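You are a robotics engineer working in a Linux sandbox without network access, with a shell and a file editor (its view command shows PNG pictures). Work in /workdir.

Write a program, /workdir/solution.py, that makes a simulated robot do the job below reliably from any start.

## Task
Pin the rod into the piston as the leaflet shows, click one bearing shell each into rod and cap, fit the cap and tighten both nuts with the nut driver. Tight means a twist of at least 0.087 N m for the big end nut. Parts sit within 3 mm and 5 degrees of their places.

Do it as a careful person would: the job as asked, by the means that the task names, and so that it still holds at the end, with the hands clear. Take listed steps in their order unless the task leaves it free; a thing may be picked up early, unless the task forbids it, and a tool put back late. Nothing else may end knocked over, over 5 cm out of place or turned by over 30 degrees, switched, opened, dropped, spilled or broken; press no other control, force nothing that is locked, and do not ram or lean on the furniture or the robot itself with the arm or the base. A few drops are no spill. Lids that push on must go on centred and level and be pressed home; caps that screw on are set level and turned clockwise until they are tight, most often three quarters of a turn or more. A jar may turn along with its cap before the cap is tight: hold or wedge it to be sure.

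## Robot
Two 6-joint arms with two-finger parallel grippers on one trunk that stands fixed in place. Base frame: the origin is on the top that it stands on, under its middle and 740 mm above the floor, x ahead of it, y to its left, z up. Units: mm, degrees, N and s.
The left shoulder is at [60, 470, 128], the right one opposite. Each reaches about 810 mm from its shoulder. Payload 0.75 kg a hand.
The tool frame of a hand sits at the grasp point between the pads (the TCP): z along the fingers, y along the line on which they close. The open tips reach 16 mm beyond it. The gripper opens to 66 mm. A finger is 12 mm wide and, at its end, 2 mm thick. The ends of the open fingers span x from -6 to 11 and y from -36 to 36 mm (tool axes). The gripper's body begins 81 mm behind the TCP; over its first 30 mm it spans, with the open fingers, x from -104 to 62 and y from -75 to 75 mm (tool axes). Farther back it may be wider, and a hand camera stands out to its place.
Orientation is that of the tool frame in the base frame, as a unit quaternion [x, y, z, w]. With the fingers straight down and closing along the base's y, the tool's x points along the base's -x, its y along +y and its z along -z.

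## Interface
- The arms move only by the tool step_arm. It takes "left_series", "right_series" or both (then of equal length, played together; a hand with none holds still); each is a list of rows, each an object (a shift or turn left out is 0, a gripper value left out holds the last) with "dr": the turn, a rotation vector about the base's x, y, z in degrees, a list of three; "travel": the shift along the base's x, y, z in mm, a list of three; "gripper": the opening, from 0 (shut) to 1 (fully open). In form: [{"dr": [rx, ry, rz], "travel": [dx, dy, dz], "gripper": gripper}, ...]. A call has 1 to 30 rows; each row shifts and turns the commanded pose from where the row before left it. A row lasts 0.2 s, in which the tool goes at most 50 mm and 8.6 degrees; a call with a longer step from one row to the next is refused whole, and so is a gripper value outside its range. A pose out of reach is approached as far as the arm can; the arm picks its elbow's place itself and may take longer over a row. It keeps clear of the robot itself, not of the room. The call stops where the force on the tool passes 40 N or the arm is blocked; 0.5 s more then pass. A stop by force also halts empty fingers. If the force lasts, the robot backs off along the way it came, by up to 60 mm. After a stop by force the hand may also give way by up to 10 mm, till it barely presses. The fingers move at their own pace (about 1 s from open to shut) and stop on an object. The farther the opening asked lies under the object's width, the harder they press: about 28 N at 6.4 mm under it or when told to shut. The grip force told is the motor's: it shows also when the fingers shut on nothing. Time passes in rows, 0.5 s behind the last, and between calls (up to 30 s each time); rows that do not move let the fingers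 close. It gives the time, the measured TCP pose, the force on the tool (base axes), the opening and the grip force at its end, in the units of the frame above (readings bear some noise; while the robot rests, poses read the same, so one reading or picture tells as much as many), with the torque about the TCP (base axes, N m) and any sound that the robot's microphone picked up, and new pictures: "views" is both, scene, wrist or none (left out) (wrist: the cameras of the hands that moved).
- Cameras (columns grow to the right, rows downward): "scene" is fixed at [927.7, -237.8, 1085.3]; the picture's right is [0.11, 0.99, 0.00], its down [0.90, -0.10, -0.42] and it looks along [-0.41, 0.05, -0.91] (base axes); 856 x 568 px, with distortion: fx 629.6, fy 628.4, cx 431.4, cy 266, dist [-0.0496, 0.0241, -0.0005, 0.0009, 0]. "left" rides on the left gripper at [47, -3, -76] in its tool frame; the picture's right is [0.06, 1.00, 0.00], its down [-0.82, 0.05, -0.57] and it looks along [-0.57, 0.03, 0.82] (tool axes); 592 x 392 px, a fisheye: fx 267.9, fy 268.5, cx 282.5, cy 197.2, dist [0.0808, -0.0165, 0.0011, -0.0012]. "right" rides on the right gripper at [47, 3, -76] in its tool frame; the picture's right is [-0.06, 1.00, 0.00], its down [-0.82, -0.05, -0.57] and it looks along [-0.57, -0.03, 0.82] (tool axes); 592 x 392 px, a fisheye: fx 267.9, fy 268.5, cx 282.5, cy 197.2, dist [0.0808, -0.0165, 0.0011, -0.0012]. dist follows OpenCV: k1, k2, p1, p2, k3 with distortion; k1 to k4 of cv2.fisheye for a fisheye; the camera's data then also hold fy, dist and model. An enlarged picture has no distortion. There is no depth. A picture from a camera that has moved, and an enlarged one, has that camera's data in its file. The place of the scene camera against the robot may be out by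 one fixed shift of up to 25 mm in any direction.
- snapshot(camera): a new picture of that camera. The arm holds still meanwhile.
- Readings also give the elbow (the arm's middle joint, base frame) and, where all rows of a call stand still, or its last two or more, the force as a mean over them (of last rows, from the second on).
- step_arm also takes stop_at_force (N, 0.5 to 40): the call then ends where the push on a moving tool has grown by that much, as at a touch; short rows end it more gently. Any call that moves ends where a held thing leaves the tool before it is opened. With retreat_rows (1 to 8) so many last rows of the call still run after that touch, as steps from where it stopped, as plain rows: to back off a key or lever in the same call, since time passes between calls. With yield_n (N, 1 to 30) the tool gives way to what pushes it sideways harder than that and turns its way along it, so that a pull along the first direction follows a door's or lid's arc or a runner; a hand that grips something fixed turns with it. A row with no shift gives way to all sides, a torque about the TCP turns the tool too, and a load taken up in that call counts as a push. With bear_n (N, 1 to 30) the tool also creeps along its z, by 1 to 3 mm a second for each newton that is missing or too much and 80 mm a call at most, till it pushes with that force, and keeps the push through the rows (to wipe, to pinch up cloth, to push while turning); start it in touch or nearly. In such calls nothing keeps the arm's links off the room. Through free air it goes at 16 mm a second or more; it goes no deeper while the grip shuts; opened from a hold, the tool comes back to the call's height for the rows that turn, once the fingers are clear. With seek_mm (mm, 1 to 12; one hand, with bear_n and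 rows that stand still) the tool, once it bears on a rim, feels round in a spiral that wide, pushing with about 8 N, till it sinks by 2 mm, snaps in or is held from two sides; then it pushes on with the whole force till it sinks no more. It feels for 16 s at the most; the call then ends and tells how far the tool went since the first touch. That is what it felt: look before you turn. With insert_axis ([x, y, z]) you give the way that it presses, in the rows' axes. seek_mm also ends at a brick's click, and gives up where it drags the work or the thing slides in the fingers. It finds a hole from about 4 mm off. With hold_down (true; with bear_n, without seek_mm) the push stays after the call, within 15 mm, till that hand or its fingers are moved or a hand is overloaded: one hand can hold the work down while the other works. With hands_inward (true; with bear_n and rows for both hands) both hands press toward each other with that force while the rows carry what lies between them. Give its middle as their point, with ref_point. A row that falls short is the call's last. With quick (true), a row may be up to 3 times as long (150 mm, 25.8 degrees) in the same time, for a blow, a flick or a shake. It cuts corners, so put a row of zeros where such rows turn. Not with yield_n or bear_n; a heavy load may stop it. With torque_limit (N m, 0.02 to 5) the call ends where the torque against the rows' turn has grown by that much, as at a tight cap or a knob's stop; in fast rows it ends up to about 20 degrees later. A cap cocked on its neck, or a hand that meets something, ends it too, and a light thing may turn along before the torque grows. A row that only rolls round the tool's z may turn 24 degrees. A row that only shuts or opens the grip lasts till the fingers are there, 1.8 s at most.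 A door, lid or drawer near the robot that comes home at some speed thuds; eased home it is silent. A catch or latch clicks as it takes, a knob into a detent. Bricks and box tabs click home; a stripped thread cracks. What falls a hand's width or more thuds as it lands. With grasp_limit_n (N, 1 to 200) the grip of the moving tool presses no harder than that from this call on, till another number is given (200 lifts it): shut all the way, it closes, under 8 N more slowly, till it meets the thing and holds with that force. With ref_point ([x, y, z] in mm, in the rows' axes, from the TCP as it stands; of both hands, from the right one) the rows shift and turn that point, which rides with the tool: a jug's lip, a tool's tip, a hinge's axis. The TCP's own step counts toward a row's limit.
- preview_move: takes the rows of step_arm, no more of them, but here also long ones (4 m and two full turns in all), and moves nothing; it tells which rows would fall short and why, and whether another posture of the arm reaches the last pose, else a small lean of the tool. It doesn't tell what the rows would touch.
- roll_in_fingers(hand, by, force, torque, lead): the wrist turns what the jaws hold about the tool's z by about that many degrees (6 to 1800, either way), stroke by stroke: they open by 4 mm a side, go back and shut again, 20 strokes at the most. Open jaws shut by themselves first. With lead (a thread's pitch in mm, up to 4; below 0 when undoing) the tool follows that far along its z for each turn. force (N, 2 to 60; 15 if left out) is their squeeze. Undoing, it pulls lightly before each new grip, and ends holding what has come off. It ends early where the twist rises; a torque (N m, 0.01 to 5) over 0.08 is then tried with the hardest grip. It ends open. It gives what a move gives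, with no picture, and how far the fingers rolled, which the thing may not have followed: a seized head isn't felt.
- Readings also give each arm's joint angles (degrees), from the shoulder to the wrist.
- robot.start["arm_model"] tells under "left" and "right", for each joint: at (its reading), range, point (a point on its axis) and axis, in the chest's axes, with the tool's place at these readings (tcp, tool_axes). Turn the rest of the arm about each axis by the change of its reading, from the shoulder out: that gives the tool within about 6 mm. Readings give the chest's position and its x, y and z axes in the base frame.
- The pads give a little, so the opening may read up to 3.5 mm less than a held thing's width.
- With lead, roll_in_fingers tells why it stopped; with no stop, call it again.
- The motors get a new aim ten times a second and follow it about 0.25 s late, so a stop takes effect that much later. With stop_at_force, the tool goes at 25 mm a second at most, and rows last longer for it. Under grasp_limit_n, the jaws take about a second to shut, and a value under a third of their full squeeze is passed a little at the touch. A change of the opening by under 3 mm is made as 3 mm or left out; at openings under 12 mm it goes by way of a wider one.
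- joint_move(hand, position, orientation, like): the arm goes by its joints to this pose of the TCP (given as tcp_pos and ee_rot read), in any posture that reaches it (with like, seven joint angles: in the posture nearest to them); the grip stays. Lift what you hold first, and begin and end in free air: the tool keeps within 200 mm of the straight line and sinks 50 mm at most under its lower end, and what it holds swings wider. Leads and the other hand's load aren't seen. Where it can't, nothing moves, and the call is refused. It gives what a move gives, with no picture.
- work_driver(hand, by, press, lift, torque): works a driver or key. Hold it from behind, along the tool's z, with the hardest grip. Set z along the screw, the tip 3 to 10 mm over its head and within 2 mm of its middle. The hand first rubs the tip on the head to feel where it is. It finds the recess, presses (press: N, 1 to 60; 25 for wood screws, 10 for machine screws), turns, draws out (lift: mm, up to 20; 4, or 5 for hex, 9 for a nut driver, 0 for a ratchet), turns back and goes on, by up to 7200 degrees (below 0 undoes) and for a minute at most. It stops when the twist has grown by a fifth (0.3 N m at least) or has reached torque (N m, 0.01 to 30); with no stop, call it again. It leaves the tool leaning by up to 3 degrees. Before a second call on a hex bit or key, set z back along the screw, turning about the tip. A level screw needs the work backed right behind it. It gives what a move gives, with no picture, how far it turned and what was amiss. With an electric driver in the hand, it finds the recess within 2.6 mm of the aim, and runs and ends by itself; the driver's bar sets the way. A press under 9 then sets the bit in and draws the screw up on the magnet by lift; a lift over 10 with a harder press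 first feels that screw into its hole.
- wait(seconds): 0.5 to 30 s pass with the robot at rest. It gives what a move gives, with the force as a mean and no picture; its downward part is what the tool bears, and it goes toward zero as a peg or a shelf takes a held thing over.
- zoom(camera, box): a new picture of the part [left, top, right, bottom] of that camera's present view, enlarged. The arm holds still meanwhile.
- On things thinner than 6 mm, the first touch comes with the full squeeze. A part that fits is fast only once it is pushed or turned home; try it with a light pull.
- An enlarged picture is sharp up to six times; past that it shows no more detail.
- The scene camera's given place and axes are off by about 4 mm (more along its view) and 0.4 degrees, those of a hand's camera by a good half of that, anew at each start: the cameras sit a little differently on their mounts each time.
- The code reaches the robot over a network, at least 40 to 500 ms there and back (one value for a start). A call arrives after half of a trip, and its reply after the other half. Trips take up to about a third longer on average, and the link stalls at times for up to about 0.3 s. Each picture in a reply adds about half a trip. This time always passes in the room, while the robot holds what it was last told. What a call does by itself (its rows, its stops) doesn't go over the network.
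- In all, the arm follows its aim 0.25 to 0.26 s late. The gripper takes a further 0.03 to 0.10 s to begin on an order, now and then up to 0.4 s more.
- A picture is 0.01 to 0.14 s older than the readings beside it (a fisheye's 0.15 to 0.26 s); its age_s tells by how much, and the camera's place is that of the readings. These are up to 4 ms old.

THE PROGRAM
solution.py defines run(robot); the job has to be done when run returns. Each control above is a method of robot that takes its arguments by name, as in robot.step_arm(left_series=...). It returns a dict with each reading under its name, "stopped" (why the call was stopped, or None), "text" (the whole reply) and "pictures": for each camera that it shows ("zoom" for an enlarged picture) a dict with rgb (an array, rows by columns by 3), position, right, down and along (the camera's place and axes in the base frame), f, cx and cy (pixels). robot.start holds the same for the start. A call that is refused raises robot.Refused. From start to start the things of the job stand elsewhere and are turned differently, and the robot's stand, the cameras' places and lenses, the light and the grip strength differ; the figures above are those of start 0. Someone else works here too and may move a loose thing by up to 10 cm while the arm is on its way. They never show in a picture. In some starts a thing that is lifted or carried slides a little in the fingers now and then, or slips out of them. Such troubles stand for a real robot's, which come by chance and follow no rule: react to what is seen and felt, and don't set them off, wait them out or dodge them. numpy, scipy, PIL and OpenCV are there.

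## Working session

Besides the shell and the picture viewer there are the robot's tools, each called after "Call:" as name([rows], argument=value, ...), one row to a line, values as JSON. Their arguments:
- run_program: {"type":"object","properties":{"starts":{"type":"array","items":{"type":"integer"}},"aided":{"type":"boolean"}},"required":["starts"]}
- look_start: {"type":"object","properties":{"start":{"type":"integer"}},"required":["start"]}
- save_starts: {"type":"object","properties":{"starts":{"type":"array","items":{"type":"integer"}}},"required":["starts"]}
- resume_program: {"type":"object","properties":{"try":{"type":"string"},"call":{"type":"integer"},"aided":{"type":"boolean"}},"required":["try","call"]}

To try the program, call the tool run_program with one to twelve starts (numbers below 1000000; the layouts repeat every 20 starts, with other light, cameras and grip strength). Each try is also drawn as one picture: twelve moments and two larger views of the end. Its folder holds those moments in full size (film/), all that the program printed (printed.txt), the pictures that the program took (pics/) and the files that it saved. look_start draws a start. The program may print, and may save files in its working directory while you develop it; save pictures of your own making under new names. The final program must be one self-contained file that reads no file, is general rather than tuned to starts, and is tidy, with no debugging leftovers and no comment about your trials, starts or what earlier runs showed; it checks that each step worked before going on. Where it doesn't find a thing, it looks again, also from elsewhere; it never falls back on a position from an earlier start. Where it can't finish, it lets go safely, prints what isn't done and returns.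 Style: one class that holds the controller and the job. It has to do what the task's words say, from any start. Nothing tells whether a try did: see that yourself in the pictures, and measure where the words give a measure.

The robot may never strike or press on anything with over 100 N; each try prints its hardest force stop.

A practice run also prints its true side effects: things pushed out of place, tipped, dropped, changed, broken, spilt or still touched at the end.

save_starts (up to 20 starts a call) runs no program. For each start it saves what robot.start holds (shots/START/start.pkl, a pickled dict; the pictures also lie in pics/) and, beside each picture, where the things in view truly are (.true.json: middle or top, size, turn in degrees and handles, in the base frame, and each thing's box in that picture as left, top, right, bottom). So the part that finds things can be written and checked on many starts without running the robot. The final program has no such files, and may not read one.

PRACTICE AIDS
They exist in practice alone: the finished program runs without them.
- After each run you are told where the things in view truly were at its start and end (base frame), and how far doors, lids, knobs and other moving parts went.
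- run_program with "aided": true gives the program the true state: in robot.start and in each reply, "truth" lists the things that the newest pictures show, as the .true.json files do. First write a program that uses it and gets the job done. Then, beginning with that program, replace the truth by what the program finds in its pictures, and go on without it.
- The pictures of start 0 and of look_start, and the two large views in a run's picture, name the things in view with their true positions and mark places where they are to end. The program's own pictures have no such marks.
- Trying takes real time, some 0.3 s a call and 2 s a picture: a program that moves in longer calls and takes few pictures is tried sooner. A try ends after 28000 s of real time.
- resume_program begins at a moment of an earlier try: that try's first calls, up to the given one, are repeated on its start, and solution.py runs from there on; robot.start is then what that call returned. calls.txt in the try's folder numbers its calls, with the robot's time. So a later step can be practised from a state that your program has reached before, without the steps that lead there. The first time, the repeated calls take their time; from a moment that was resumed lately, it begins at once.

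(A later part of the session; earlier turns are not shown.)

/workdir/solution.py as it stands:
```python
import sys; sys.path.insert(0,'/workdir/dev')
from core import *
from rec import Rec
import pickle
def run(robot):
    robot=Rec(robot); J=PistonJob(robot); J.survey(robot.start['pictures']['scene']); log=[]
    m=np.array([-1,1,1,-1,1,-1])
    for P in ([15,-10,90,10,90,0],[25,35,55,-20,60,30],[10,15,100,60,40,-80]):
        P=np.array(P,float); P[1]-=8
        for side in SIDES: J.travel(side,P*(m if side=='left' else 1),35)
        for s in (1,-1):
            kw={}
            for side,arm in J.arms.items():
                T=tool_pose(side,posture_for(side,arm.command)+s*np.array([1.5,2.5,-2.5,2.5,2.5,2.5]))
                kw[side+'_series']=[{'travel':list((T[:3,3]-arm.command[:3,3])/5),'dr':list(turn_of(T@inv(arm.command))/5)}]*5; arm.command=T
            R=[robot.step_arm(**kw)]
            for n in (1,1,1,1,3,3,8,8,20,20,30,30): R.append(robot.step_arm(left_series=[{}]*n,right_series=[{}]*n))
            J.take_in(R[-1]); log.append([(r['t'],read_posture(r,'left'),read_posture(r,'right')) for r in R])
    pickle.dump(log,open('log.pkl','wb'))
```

View /workdir/pics/m.png

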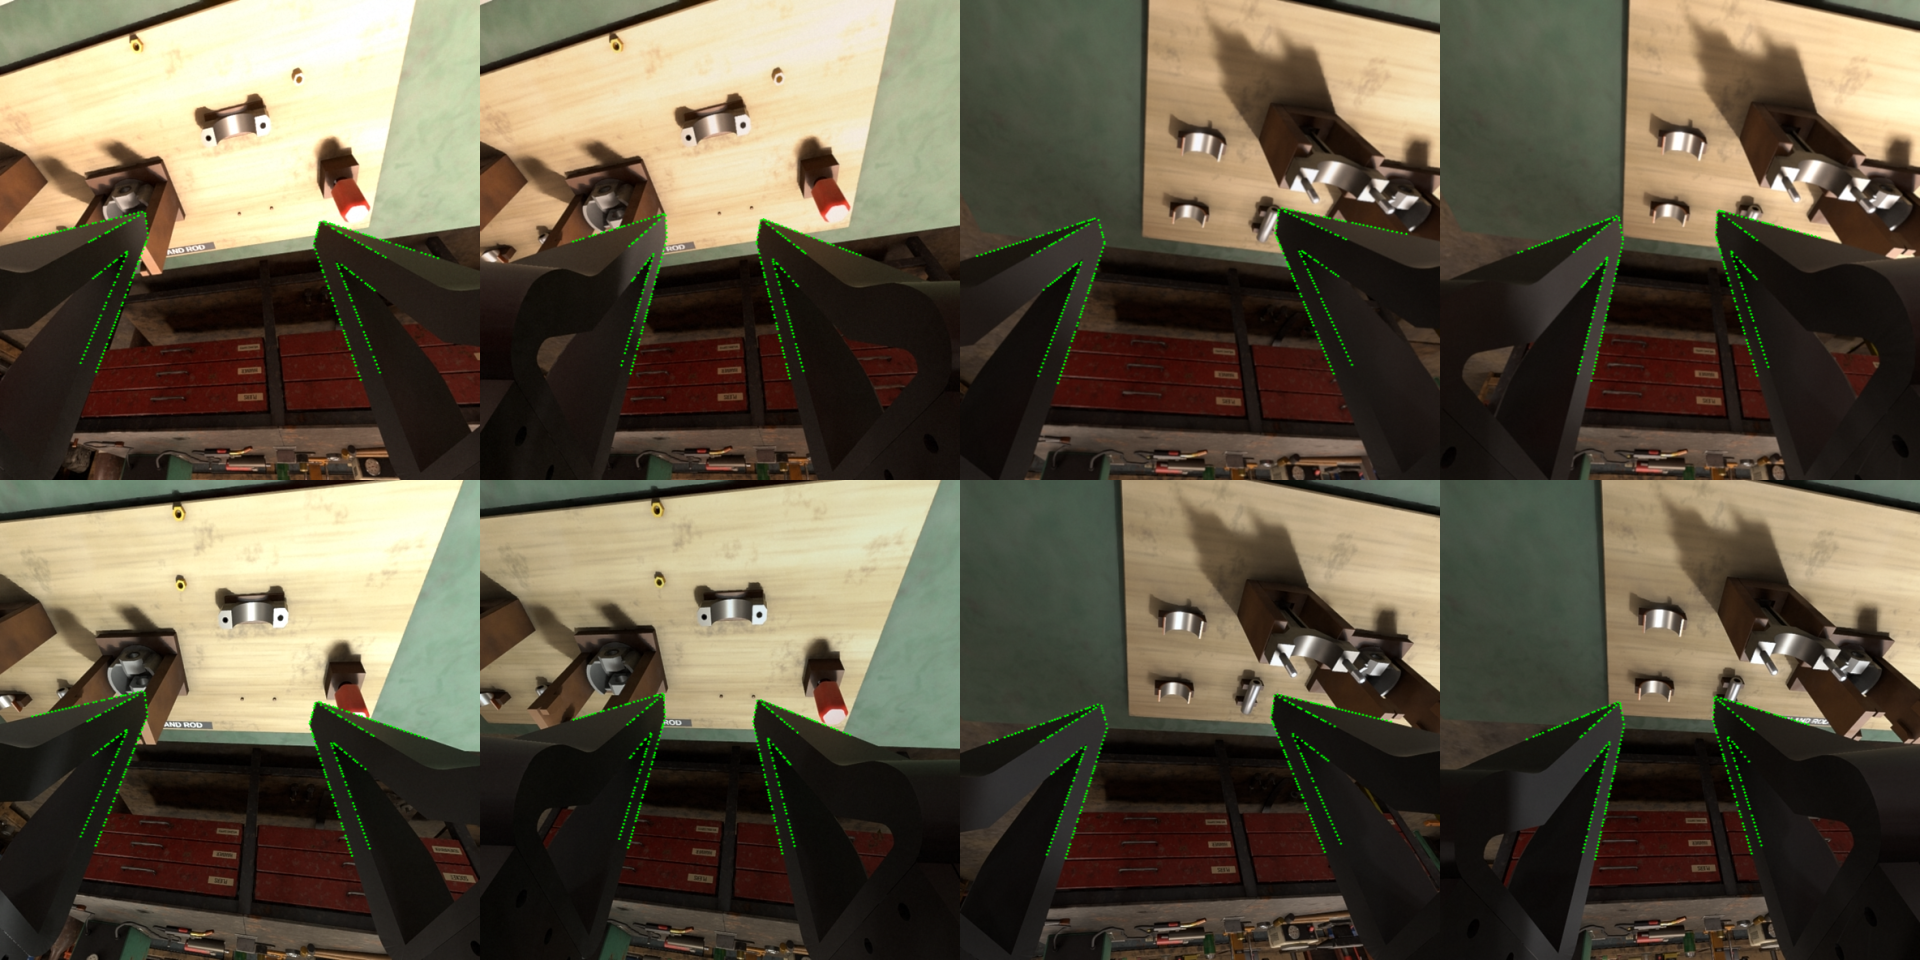

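```bash
cd /workdir; wc -l src/*.py dev/*.py; cat build.py
```

```text
   267 src/a_geometry.py
   182 src/b_models.py
   169 src/c_fit.py
   229 src/d_arm.py
   128 src/e_job.py
    17 dev/an1.py
    23 dev/an2.py
     8 dev/an3.py
    59 dev/ba.py
    23 dev/ba1.py
    10 dev/ba2.py
   975 dev/core.py
    72 dev/fing.py
   268 dev/geo.py
    35 dev/kin.py
    17 dev/plot.py
    53 dev/pmodel.py
    20 dev/rec.py
     6 dev/s1.py
    37 dev/study.py
    17 dev/t_arm.py
    13 dev/t_ctl.py
    21 dev/t_ctl2.py
    20 dev/t_ctl3.py
    16 dev/t_ctl4.py
    12 dev/t_ctl5.py
    21 dev/t_err.py
    31 dev/t_err2.py
    13 dev/t_fing.py
    18 dev/t_noise.py
    26 dev/t_scene.py
     8 dev/t_zoom.py
    39 dev/tools.py
    27 dev/tri0.py
    37 dev/tri1.py
    38 dev/tri2.py
    31 dev/x_collect.py
    18 dev/x_creep.py
  3004 total
"""python build.py [final | SCRIPT]: concatenates src into dev/core.py; solution.py is the final file or a dev stub"""
import sys,glob
src=''.join(open(f).read() for f in sorted(glob.glob('/workdir/src/*.py')))
open('/workdir/dev/core.py','w').write(src)
if len(sys.argv)>1:
    open('/workdir/solution.py','w').write(src if sys.argv[1]=='final' else "import sys; sys.path.insert(0,'/workdir/dev')\n"+open(f'/workdir/dev/{sys.argv[1]}.py').read())
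```

```bash
cd /workdir; cat src/a_geometry.py src/b_models.py
```

```text
import functools
import itertools
from types import SimpleNamespace as Record

import cv2
import numpy as np
from scipy.linalg import block_diag
from scipy.ndimage import maximum_filter
from scipy.spatial.transform import Rotation

X, Y, Z = np.eye(3)


# ---------------------------------------------------------------- poses

def pose(shift=(0, 0, 0), turn=(0, 0, 0)):
    """A 4 x 4 pose from a shift (mm) and a rotation vector (degrees)."""
    out = np.eye(4)
    out[:3, :3] = cv2.Rodrigues(np.radians(np.asarray(turn, float)))[0]
    out[:3, 3] = shift
    return out


def frame(origin, x, y, z):
    out = np.eye(4)
    out[:3] = np.array([x, y, z, origin], float).T
    return out


def inv(T):
    out = np.eye(4)
    out[:3, :3] = T[:3, :3].T
    out[:3, 3] = -T[:3, :3].T @ T[:3, 3]
    return out


def apply(T, points):
    return np.asarray(points, float) @ T[:3, :3].T + T[:3, 3]


def turn_of(T):
    """The rotation vector of a pose, in degrees."""
    return Rotation.from_matrix(T[:3, :3]).as_rotvec(degrees=True)


def twist_of(T):
    """The six numbers from which pose() makes T."""
    return np.r_[T[:3, 3], turn_of(T)]


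def unit(v):
    v = np.asarray(v, float)
    return v / np.maximum(np.linalg.norm(v, axis=-1, keepdims=True), 1e-12)


def norm(v):
    return float(np.linalg.norm(v))


# ---------------------------------------------------------------- shapes

def loft(rings, step=1.5, bare=(), crease=24):
    """A solid through rings of corners: its faces as triangles and points along its edges.

    Rings listed in bare give no edges; edges flatter than crease degrees count as outline only.
    """
    rings = np.array(rings, float)
    along = rings[-1].mean(0) - rings[0].mean(0)
    middle = rings[len(rings) // 2]
    if np.cross(middle, np.roll(middle, -1, 0)).sum(0) @ along < 0:
        rings = rings[:, ::-1]
    ahead = np.roll(rings, -1, 1)
    sides = unit(np.cross(ahead[1:] - rings[:-1], rings[1:] - ahead[:-1]))
    count = rings.shape[1]
    ends = [sign * unit(np.cross(rings[k], ahead[k]).sum(0)) for k, sign in ((0, -1), (-1, 1))]
    normals = np.concatenate([[np.tile(ends[0], (count, 1))], sides, [np.tile(ends[1], (count, 1))]])
    hubs = [np.tile(rings[k].mean(0), (count, 1)) for k in (0, -1)]
    triangles = np.concatenate([
        np.stack([rings[:-1], ahead[:-1], ahead[1:]], 2).reshape(-1, 3, 3),
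        np.stack([rings[:-1], ahead[1:], rings[1:]], 2).reshape(-1, 3, 3),
        np.stack([hubs[0], ahead[0], rings[0]], 1), np.stack([hubs[1], rings[-1], ahead[-1]], 1)])
    facing = np.concatenate([sides.reshape(-1, 3)] * 2 + [normals[0], normals[-1]])
    shown = [k for k in range(len(rings)) if k not in bare]
    edges = np.concatenate([
        np.stack([rings, ahead, normals[:-1], normals[1:]], 2)[shown].reshape(-1, 4, 3),
        np.stack([rings[:-1], rings[1:], sides, np.roll(sides, 1, 1)], 2).reshape(-1, 4, 3)])
    return edge_points(edges, step, crease, triangles, facing)


def edge_points(edges, step, crease, triangles=np.zeros((0, 3, 3)), facing=np.zeros((0, 3))):
    """A shape from edges given as start, end and the normals of the two faces that meet there."""
    counts = np.maximum(1, np.round(np.linalg.norm(edges[:, 1] - edges[:, 0], axis=1) / step)).astype(int)
    a, b, left, right = np.repeat(edges, counts, 0).transpose(1, 0, 2)
    share = np.concatenate([(np.arange(n) + 0.5) / n for n in counts])[:, None]
    return Record(points=a + (b - a) * share, tangents=unit(b - a), left=left, right=right,
                  sharp=(left * right).sum(1) < np.cos(np.radians(crease)),
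                  triangles=triangles, facing=facing)


def lift(outline, axis, height):
    """Flat corners as points in the plane at this height along axis 0, 1 or 2."""
    return np.insert(np.asarray(outline, float), axis, height, axis=1)


def prism(outline, axis, low, high, **options):
    return loft([lift(outline, axis, low), lift(outline, axis, high)], **options)


def rectangle(u0, u1, v0, v1):
    return np.array([(u0, v0), (u1, v0), (u1, v1), (u0, v1)], float)


def block(x0, x1, y0, y1, z0, z1, **options):
    return prism(rectangle(x0, x1, y0, y1), 2, z0, z1, **options)


def arc(radius, start=0, end=360, count=32, centre=(0, 0)):
    angles = np.radians(np.linspace(start, end, count, endpoint=abs(end - start) < 360))
    return np.c_[np.cos(angles), np.sin(angles)] * radius + centre


def lathe(profile, axis, centre=(0, 0), count=32, **options):
    """A turned solid from (radius, height) pairs."""
    return loft([lift(arc(r, count=count, centre=centre), axis, h) for r, h in profile], **options)


def marking(outline, axis, height, side, step=1.5):
    """A closed line on a face, such as the rim of a hole."""
    ring = lift(outline, axis, height)
    normal = np.tile(np.eye(3)[axis] * side, (len(ring), 1))
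    shape = edge_points(np.stack([ring, np.roll(ring, -1, 0), normal, normal], 1), step, 0)
    shape.sharp[:] = True
    return shape


def moved(T, shape):
    R = T[:3, :3].T
    return Record(points=apply(T, shape.points), tangents=shape.tangents @ R, left=shape.left @ R,
                  right=shape.right @ R, sharp=shape.sharp, triangles=apply(T, shape.triangles),
                  facing=shape.facing @ R)


def joined(shapes):
    return Record(**{key: np.concatenate([vars(s)[key] for s in shapes]) for key in vars(shapes[0])})


def trimmed(shape, keep):
    """The same solid with only some of its edge points."""
    return Record(**{key: value if key in ("triangles", "facing") else value[keep]
                     for key, value in vars(shape).items()})


# ---------------------------------------------------------------- pictures

def camera_pose(picture):
    T = frame(picture["position"], picture["right"], picture["down"], picture["along"])
    u, _, v = np.linalg.svd(T[:3, :3])
    T[:3, :3] = u @ v
    return T


def project(picture, points):
    """Pixels of points given in the camera's axes."""
    points = np.asarray(points, float).reshape(-1, 3)
    depth = np.maximum(points[:, 2:], 1e-3)
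    flat = points[:, :2] / depth
    k = picture.get("dist")
    if picture.get("model") == "fisheye":
        r = np.maximum(np.linalg.norm(flat, axis=1, keepdims=True), 1e-9)
        a = np.arctan(r)
        flat = flat / r * a * (1 + k[0] * a ** 2 + k[1] * a ** 4 + k[2] * a ** 6 + k[3] * a ** 8)
    elif k is not None:
        r2 = np.minimum((flat ** 2).sum(1, keepdims=True), 2.0)
        x, y = flat[:, :1], flat[:, 1:]
        flat = (flat * (1 + k[0] * r2 + k[1] * r2 ** 2 + k[4] * r2 ** 3)
                + np.c_[2 * k[2] * x * y + k[3] * (r2 + 2 * x * x), k[2] * (r2 + 2 * y * y) + 2 * k[3] * x * y])
    return flat * [picture["f"], picture.get("fy", picture["f"])] + [picture["cx"], picture["cy"]]


def rays(picture, pixels):
    """Unit directions, in the camera's axes, of pixels."""
    pixels = np.asarray(pixels, float).reshape(-1, 1, 2)
    K = np.array([[picture["f"], 0, picture["cx"]], [0, picture.get("fy", picture["f"]), picture["cy"]], [0, 0, 1]])
    k = np.asarray(picture.get("dist", np.zeros(5)), float)
    undo = cv2.fisheye.undistortPoints if picture.get("model") == "fisheye" else cv2.undistortPoints
    flat = undo(pixels, K, k).reshape(-1, 2)
    return unit(np.c_[flat, np.ones(len(flat))])


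def hidden(points, solids, slack=0.6):
    """Which points lie behind one of the solids, all given in the camera's axes."""
    distance = np.linalg.norm(points, axis=1)
    way = (points / distance[:, None]).astype(np.float32)
    out = np.zeros(len(points), bool)
    for triangles, facing in solids:
        offset = (triangles[:, 0] * facing).sum(1)
        front = (offset < -1e-6) & (triangles[:, :, 2].max(1) > 0)
        if not front.any():
            continue
        corners, facing, offset = triangles[front], facing[front], offset[front]
        centre = corners.reshape(-1, 3).mean(0)
        radius = np.linalg.norm(corners - centre, axis=2).max()
        near = np.nonzero(np.linalg.norm(np.cross(way, centre), axis=1) < radius)[0]
        walls = np.cross(corners, np.roll(corners, -1, 1))
        volume = (walls[:, 0] * corners[:, 2]).sum(1)
        walls = (walls * np.sign(volume)[:, None, None]).astype(np.float32)
        w = way[near]
        i, j = np.nonzero((w @ walls[:, 0].T > 0) & (w @ walls[:, 1].T > 0) & (w @ walls[:, 2].T > 0))
        reach = offset[j] / np.minimum((w[i] * facing[j]).sum(1), -1e-9)
        crossings = -np.sign(volume[j]) * (reach < distance[near[i]] - slack)
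        out[near] |= np.bincount(i, crossings, len(near)) > 0.5
    return out


def visible_edges(picture, camera, bodies, spacing=4.0):
    """For each (shape, pose), the numbers of its edge points that the picture should show."""
    height, width = picture["rgb"].shape[:2]
    back = inv(camera)
    local = [back @ T for _, T in bodies]
    solids = [(apply(L, s.triangles), s.facing @ L[:3, :3].T) for (s, _), L in zip(bodies, local)]
    out = []
    for (shape, _), L in zip(bodies, local):
        sight = unit(shape.points - inv(L)[:3, 3])
        a, b = (sight * shape.left).sum(1), (sight * shape.right).sum(1)
        index = np.nonzero((a * b < 0) | shape.sharp & (np.minimum(a, b) < 0))[0]
        points = apply(L, shape.points[index])
        pixels = project(picture, points)
        keep = ((points[:, 2] > 8) & (unit(points)[:, 2] > 0.47) & (pixels > 4).all(1)
                & (pixels < [width - 5, height - 5]).all(1)
                & (np.abs((sight[index] * shape.tangents[index]).sum(1)) < 0.97))
        index, points, pixels = index[keep], points[keep], pixels[keep]
        keep = ~hidden(points, solids)
        index, pixels = index[keep], pixels[keep]
        out.append(index[np.unique((pixels // spacing) @ [1, 4096], return_index=True)[1]])
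    return out


def edge_pixels(picture, L, shape, index):
    """Pixels and picture normals of a shape's edge points, at pose L in the camera's axes."""
    pixels = project(picture, apply(L, shape.points[index]))
    along = unit(project(picture, apply(L, shape.points[index] + 0.05 * shape.tangents[index])) - pixels)
    return pixels, np.c_[-along[:, 1], along[:, 0]]


def edge_image(picture):
    """The picture as the edge search reads it: dark tones lifted, lightly smoothed."""
    if "tones" not in picture:
        picture["tones"] = cv2.GaussianBlur(16 * np.sqrt(picture["rgb"].astype(np.float32) + 6), (0, 0), 0.7)
    return picture["tones"]


def edge_candidates(picture, pixels, normals, reach, count=4):
    """The strongest edges across each point: their offsets along the normal, and strengths."""
    offsets = np.arange(-reach - 2, reach + 3, dtype=np.float32)
    along = np.c_[normals[:, 1], -normals[:, 0]]
    profile = 0
    for side in (-2.0, -1.0, 0.0, 1.0, 2.0):
        at = ((pixels + side * along)[:, None] + offsets[None, :, None] * normals[:, None]).astype(np.float32)
        profile = profile + cv2.remap(edge_image(picture), at[..., 0], at[..., 1], cv2.INTER_LINEAR,
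                                      borderMode=cv2.BORDER_REPLICATE) / 5
    slope = np.sqrt(((profile[:, 2:] - profile[:, :-2]) ** 2).mean(2)) / 2
    before, at, after = slope[:, :-2], slope[:, 1:-1], slope[:, 2:]
    peaks = np.where((at >= before) & (at > after), at, 0)
    best = np.argsort(-peaks, 1)[:, :count]
    shift = (before - after) / np.minimum(2 * (before - 2 * at + after), -1e-6)
    return (np.take_along_axis(shift.clip(-0.5, 0.5), best, 1) + best - reach,
            np.take_along_axis(peaks, best, 1))


# ---------------------------------------------------------------- the things of the job
# The world is the board's frame: its origin lies on the table under the piston's axis, x runs along
# the wrist pin away from the robot and y along the board towards the nut driver.

BOARD_TOP, PIN_HEIGHT, ROD_LENGTH, STUD_Y, STUD_TOP, CAP_BOSS, NUT_HEIGHT = 15.0, 46.0, 120.0, 31.0, 31.0, 24.0, 9.0
HOMES = {"piston": (0, 0, 0), "rod": (-70, -160, 151.6), "pin": (60, -150, 34.5), "cap": (-70, 160, 48),
         "shell 1": (60, -270, 46.5), "shell 2": (-40, -270, 46.5), "driver": (20, 280, BOARD_TOP)}


def both_sides(outline):
    outline = np.array(outline, float)
    return np.r_[outline, (outline * [-1, 1])[::-1]]


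def mirrored(boxes, axis):
    """Boxes (x0, x1, y0, y1, z0, z1) together with their mirror images."""
    boxes = np.array(boxes, float).reshape(-1, 3, 2)
    images = boxes.copy()
    images[:, axis] = -boxes[:, axis, ::-1]
    return np.r_[boxes, images].reshape(-1, 6)


def shifted(boxes, x, y):
    return np.array(boxes, float).reshape(-1, 6) + [x, x, y, y, 0, 0]


def blind(shape):
    """A solid that only hides what lies behind it."""
    return trimmed(shape, np.zeros(len(shape.points), bool))


def model(shapes, boxes):
    """What a thing looks like, and the boxes that the hands keep out of."""
    return Record(shape=joined(shapes), boxes=np.array(boxes, float).reshape(-1, 6))


def board_model():
    def vee(width, mouth, top, bottom):
        return [(width, BOARD_TOP), (width, top), (mouth, top), (0, bottom), (-mouth, top), (-width, top),
                (-width, BOARD_TOP)]

    def at(name, *shapes):
        return moved(pose((*HOMES[name][:2], 0)), joined(shapes))

    shapes = [prism(rectangle(-170, 130, -340, 340), 2, 0, 13.5, step=4, bare=(0,)),
              marking(rectangle(108.8, 125, -85, 85), 2, 15.2, 1, step=3), block(-46, 46, -56, 56, 15, 29)]
    for s in (-1, 1):
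        shapes.append(prism(np.array([(40.2, 29), (56, 29), (56, 161), (44, 161), (40.2, 153)]) * [s, 1], 0, -22, 22))
        shapes += [prism(np.array([(11.2, 133), (22, 133), (22, 161), (15, 161), (11.2, 153)]) * [t, 1],
                         1, s * 32, s * 40.2) for t in (-1, 1)]
        shapes += [at("rod", block(-20.8, 20.8, s * 27.1, s * 39.7, 15, 129.3)),
                   at("pin", prism(vee(16.4, 8.3, 31, 23), 0, s * 12, s * 20))]
    shapes += [at("rod", block(-20.8, 20.8, -27.1, 27.1, 15, 42.7)), at("cap", block(-15.8, 15.8, -34.9, 34.9, 15, 18.3)),
               at("driver", block(-20, 20, -20, 20, 15, 45), marking(arc(8.65), 2, 45, 1))]
    shapes += [at(name, prism(vee(29.3, 21.2, 37, 16), 0, -6, 6)) for name in ("shell 1", "shell 2")]
    boxes = [[(-900, 900, -1200, 1200, -100, 0), (-170, 130, -340, 340, 0, 15), (-46, 46, -56, 56, 0, 29),
              (57, 63, 137, 143, 0, 20), (57, 63, 187, 193, 0, 20)],
             mirrored([(-22, 22, 40.2, 56, 0, 161), *mirrored([(11.2, 22, 32, 45, 133, 161)], 0)], 1),
             shifted([*mirrored([(-21, 21, 27, 40, 0, 130)], 1), (-21, 21, -40, 40, 0, 43)], *HOMES["rod"][:2]),
             shifted(mirrored([(12, 20, -16.4, 16.4, 0, 31)], 0), *HOMES["pin"][:2]),
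             shifted((-16, 16, -35, 35, 0, 19), *HOMES["cap"][:2]),
             shifted((-20, 20, -20, 20, 0, 45), *HOMES["driver"][:2])]
    boxes += [shifted((-6, 6, -29.3, 29.3, 0, 37), *HOMES[name][:2]) for name in ("shell 1", "shell 2")]
    return model(shapes, np.concatenate(boxes))


def piston_model():
    shapes = [lathe([(36, 15), (36, 30)], 2, count=48)]
    for s in (-1, 1):
        shapes += [prism(both_sides([(16, 30), (16, 55), (8, 62)]), 0, s * 10.8, s * 29),
                   marking(arc(10.15, centre=(0, PIN_HEIGHT)), 0, s * 29, s),
                   marking(arc(9.1, centre=(0, PIN_HEIGHT)), 0, s * 10.8, -s),
                   prism(np.r_[arc(36, 50, 130, 11), arc(31.8, 130, 50, 11)] * [1, s], 2, 30, 67)]
    return model(shapes, [(-36, 36, -25, 25, 15, 30), *mirrored([(10.8, 29, -16, 16, 15, 62)], 0),
                          *mirrored([(-23, 23, 22, 36, 15, 67)], 1)])


def rod_model():
    """Its origin is the middle of the big end; z runs along the studs and x along the bores."""
    big_end = np.r_[[(12, -40.1), (26.3, -21.7), (39, -21.7), (39, 0)], arc(23.5, 0, -180, 25),
                    [(-39, 0), (-39, -21.7), (-26.3, -21.7), (-12, -40.1)]]
    shapes = [prism(big_end, 0, -10, 10, step=1), prism(both_sides([(12, -40.1), (8.1, -106.9)]), 0, -7, 7),
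              lathe([(15.5, -10), (15.5, 10)], 0, (0, -ROD_LENGTH), step=1)]
    for s in (-1, 1):
        shapes += [lathe([(3, 0), (3, STUD_TOP - 1), (2, STUD_TOP)], 2, (0, s * STUD_Y), 16, step=0.7, crease=50),
                   marking(arc(9.1, centre=(0, -ROD_LENGTH)), 0, s * 10, s)]
    return model(shapes, [(-10, 10, -15.5, 15.5, -135.5, -104.5), (-7, 7, -11, 11, -105, -40),
                          (-10, 10, -22, 22, -40, -22),
                          *mirrored([(-10, 10, 22, 39, -22, 0), (-3, 3, 28, 34, 0, STUD_TOP)], 1)])


def cap_model():
    """Its origin is the middle of its bore; z points out of the split face."""
    arch = prism(np.r_[[(17.5, -29), (21.6, -24), (23.51, -24)], arc(23.5, 0, -180, 25),
                       [(-23.51, -24), (-21.6, -24), (-17.5, -29)]], 0, -10, 10, step=1)
    shapes = [trimmed(arch, (np.abs(arch.points[:, 1]) < 23.2) | (arch.points[:, 2] > -3))]
    for s in (-1, 1):
        boss = prism(both_sides([(10, 23.5), (10, 34.9), (5.9, 39)]) * [1, s], 2, -CAP_BOSS, 0, step=1)
        hole = arc(3.45, count=16, centre=(0, s * STUD_Y))
        shapes += [trimmed(boss, np.abs(boss.points[:, 1]) > 23.8), marking(hole, 2, 0, 1), marking(hole, 2, -CAP_BOSS, -1)]
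    return model(shapes, [(-10, 10, -21, 21, -29, -22), *mirrored([(-10, 10, 21, 39, -CAP_BOSS, 0)], 1)])


def shell_model():
    """It lies in its frame as the cap does."""
    return model([prism(np.r_[arc(23.4, 0, -180, 25), arc(21.9, -180, 0, 25)], 0, -10.4, 10.4, step=1)],
                 [(-10.4, 10.4, -15, 15, -23.4, -21.9), *mirrored([(-10.4, 10.4, 17, 23.4, -16, 0)], 1)])


def pin_model():
    return model([lathe([(7.6, -28), (9, -25.75), (9, 25.75), (7.6, 28)], 0, step=1, crease=50)]
                 + [marking(arc(5.43), 0, s * 28, s) for s in (-1, 1)], (-28, 28, -9, 9, -9, 9))


def hexagon(across, height):
    """Its flats face along x."""
    return lift(arc(across / np.sqrt(3), 30, 390, 6), 2, height)


def nut_model():
    return model([loft([hexagon(10, 0), hexagon(10, NUT_HEIGHT)], step=0.5),
                  marking(arc(3.1, count=24), 2, NUT_HEIGHT, 1, step=0.5)], (-5, 5, -5.5, 5.5, 0, NUT_HEIGHT))


def driver_model():
    """Its origin is the mouth of the socket; z runs up to the handle."""
    return model([loft([hexagon(22, 39), hexagon(27.7, 43.6), hexagon(27.7, 93.5), hexagon(22, 98)], crease=50),
                  lathe([(4, 14), (4, 39)], 2), lathe([(7.5, 0), (7.5, 14)], 2, step=1)],
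                 [(-14, 14, -15.5, 15.5, 39, 98), (-7.5, 7.5, -7.5, 7.5, 0, 39)])


def leaflet_model():
    """Its frame lies in its face: the origin is the middle of the foot edge and z runs up the page."""
    card = block(-2, 0, -210, 210, 0, 304, step=6)
    return model([trimmed(card, card.points[:, 0] > -0.5), marking(rectangle(-202, 202, 7, 273), 0, 0.1, 1, step=8)],
                 [(-8, 0, -210, 210, 0, 304), (-90, 0, -210, 210, 0, 130)])


LEAFLET_LEAN = pose((96, 0, 1), (0, -29.5, 0))


# ---------------------------------------------------------------- the hand, in the tool's axes

PAD = np.array([3.3, 0, 16.1])
FINGER_SECTIONS = [(16.1, -1.6, 8.2, 0, 0.8), (0, -7.3, 11.3, 1.7, 7.1), (-25, -16.4, 16.4, 4.3, 19.7),
                   (-40, -21.8, 19, 5.8, 26), (-46, -24, 24, 6.4, 42), (-76, -30, 22, 9, 42)]
FINGER_EDGES = [((8.23, 0.05, 16.43), (-1.6, -0.19, 15.83)), ((-1.6, -0.19, 15.83), (-19.2, 4.72, -32.8)),
                ((9.48, -0.06, 13.9), (15.86, 17.55, -20.9)), ((1.7, 1.9, -2.2), (-10.5, 5.24, -36.3)),
                ((2.1, 1.86, -1.8), (6.01, 4.0, -22.6)), ((9.0, 0.5, 12.3), (15.3, 4.08, -20.9))]
PALM_BOXES = np.array([(-22, 22, -76, 76, -111, -76), (34, 63, -17, 17, -98, -66), (-119, -60, -28, 28, -146, -89),
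                       (-62, 36, -26, 26, -200, -105)], float)
CAMERA_MOUNTS = {"left": pose((47.1, -2.8, -75.5), (-28.07, -26.4, 83.6)),
                 "right": pose((46.94, 2.83, -76.07), (-26.84, -28.52, 90.2))}


def finger_rings(gap, side):
    return np.array([lift(rectangle(x0, x1, side * (gap / 2 + y0), side * (gap / 2 + y1)), 2, z)
                     for z, x0, x1, y0, y1 in FINGER_SECTIONS])


def hand_boxes(gap):
    fingers = [(b[1], b[2], gap / 2 + a[3], gap / 2 + b[4], b[0], a[0])
               for a, b in zip(FINGER_SECTIONS, FINGER_SECTIONS[1:])]
    return np.r_[PALM_BOXES, mirrored(fingers, 1)]


@functools.cache
def hand_shape(gap):
    """The hand as something that hides things."""
    return blind(joined([loft(finger_rings(gap, s) * [1.04, 1, 1] + [0, 0, 0.6], step=99) for s in (-1, 1)]
                        + [block(*box, step=99) for box in PALM_BOXES[[0, 2, 3]]]))


def finger_lines(gap):
    """The edges of the fingers that the hand's own camera always sees."""
    lines = np.array([(np.array(line) + [0, gap / 2, 0]) * [1, s, 1] for line in FINGER_EDGES for s in (-1, 1)])
    shape = edge_points(np.concatenate([lines, np.tile(X, (len(lines), 2, 1))], 1), 1.0, 0)
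    shape.left = shape.right = unit(CAMERA_MOUNTS["left"][:3, 3] - shape.points)
    shape.sharp[:] = True
    return shape
```

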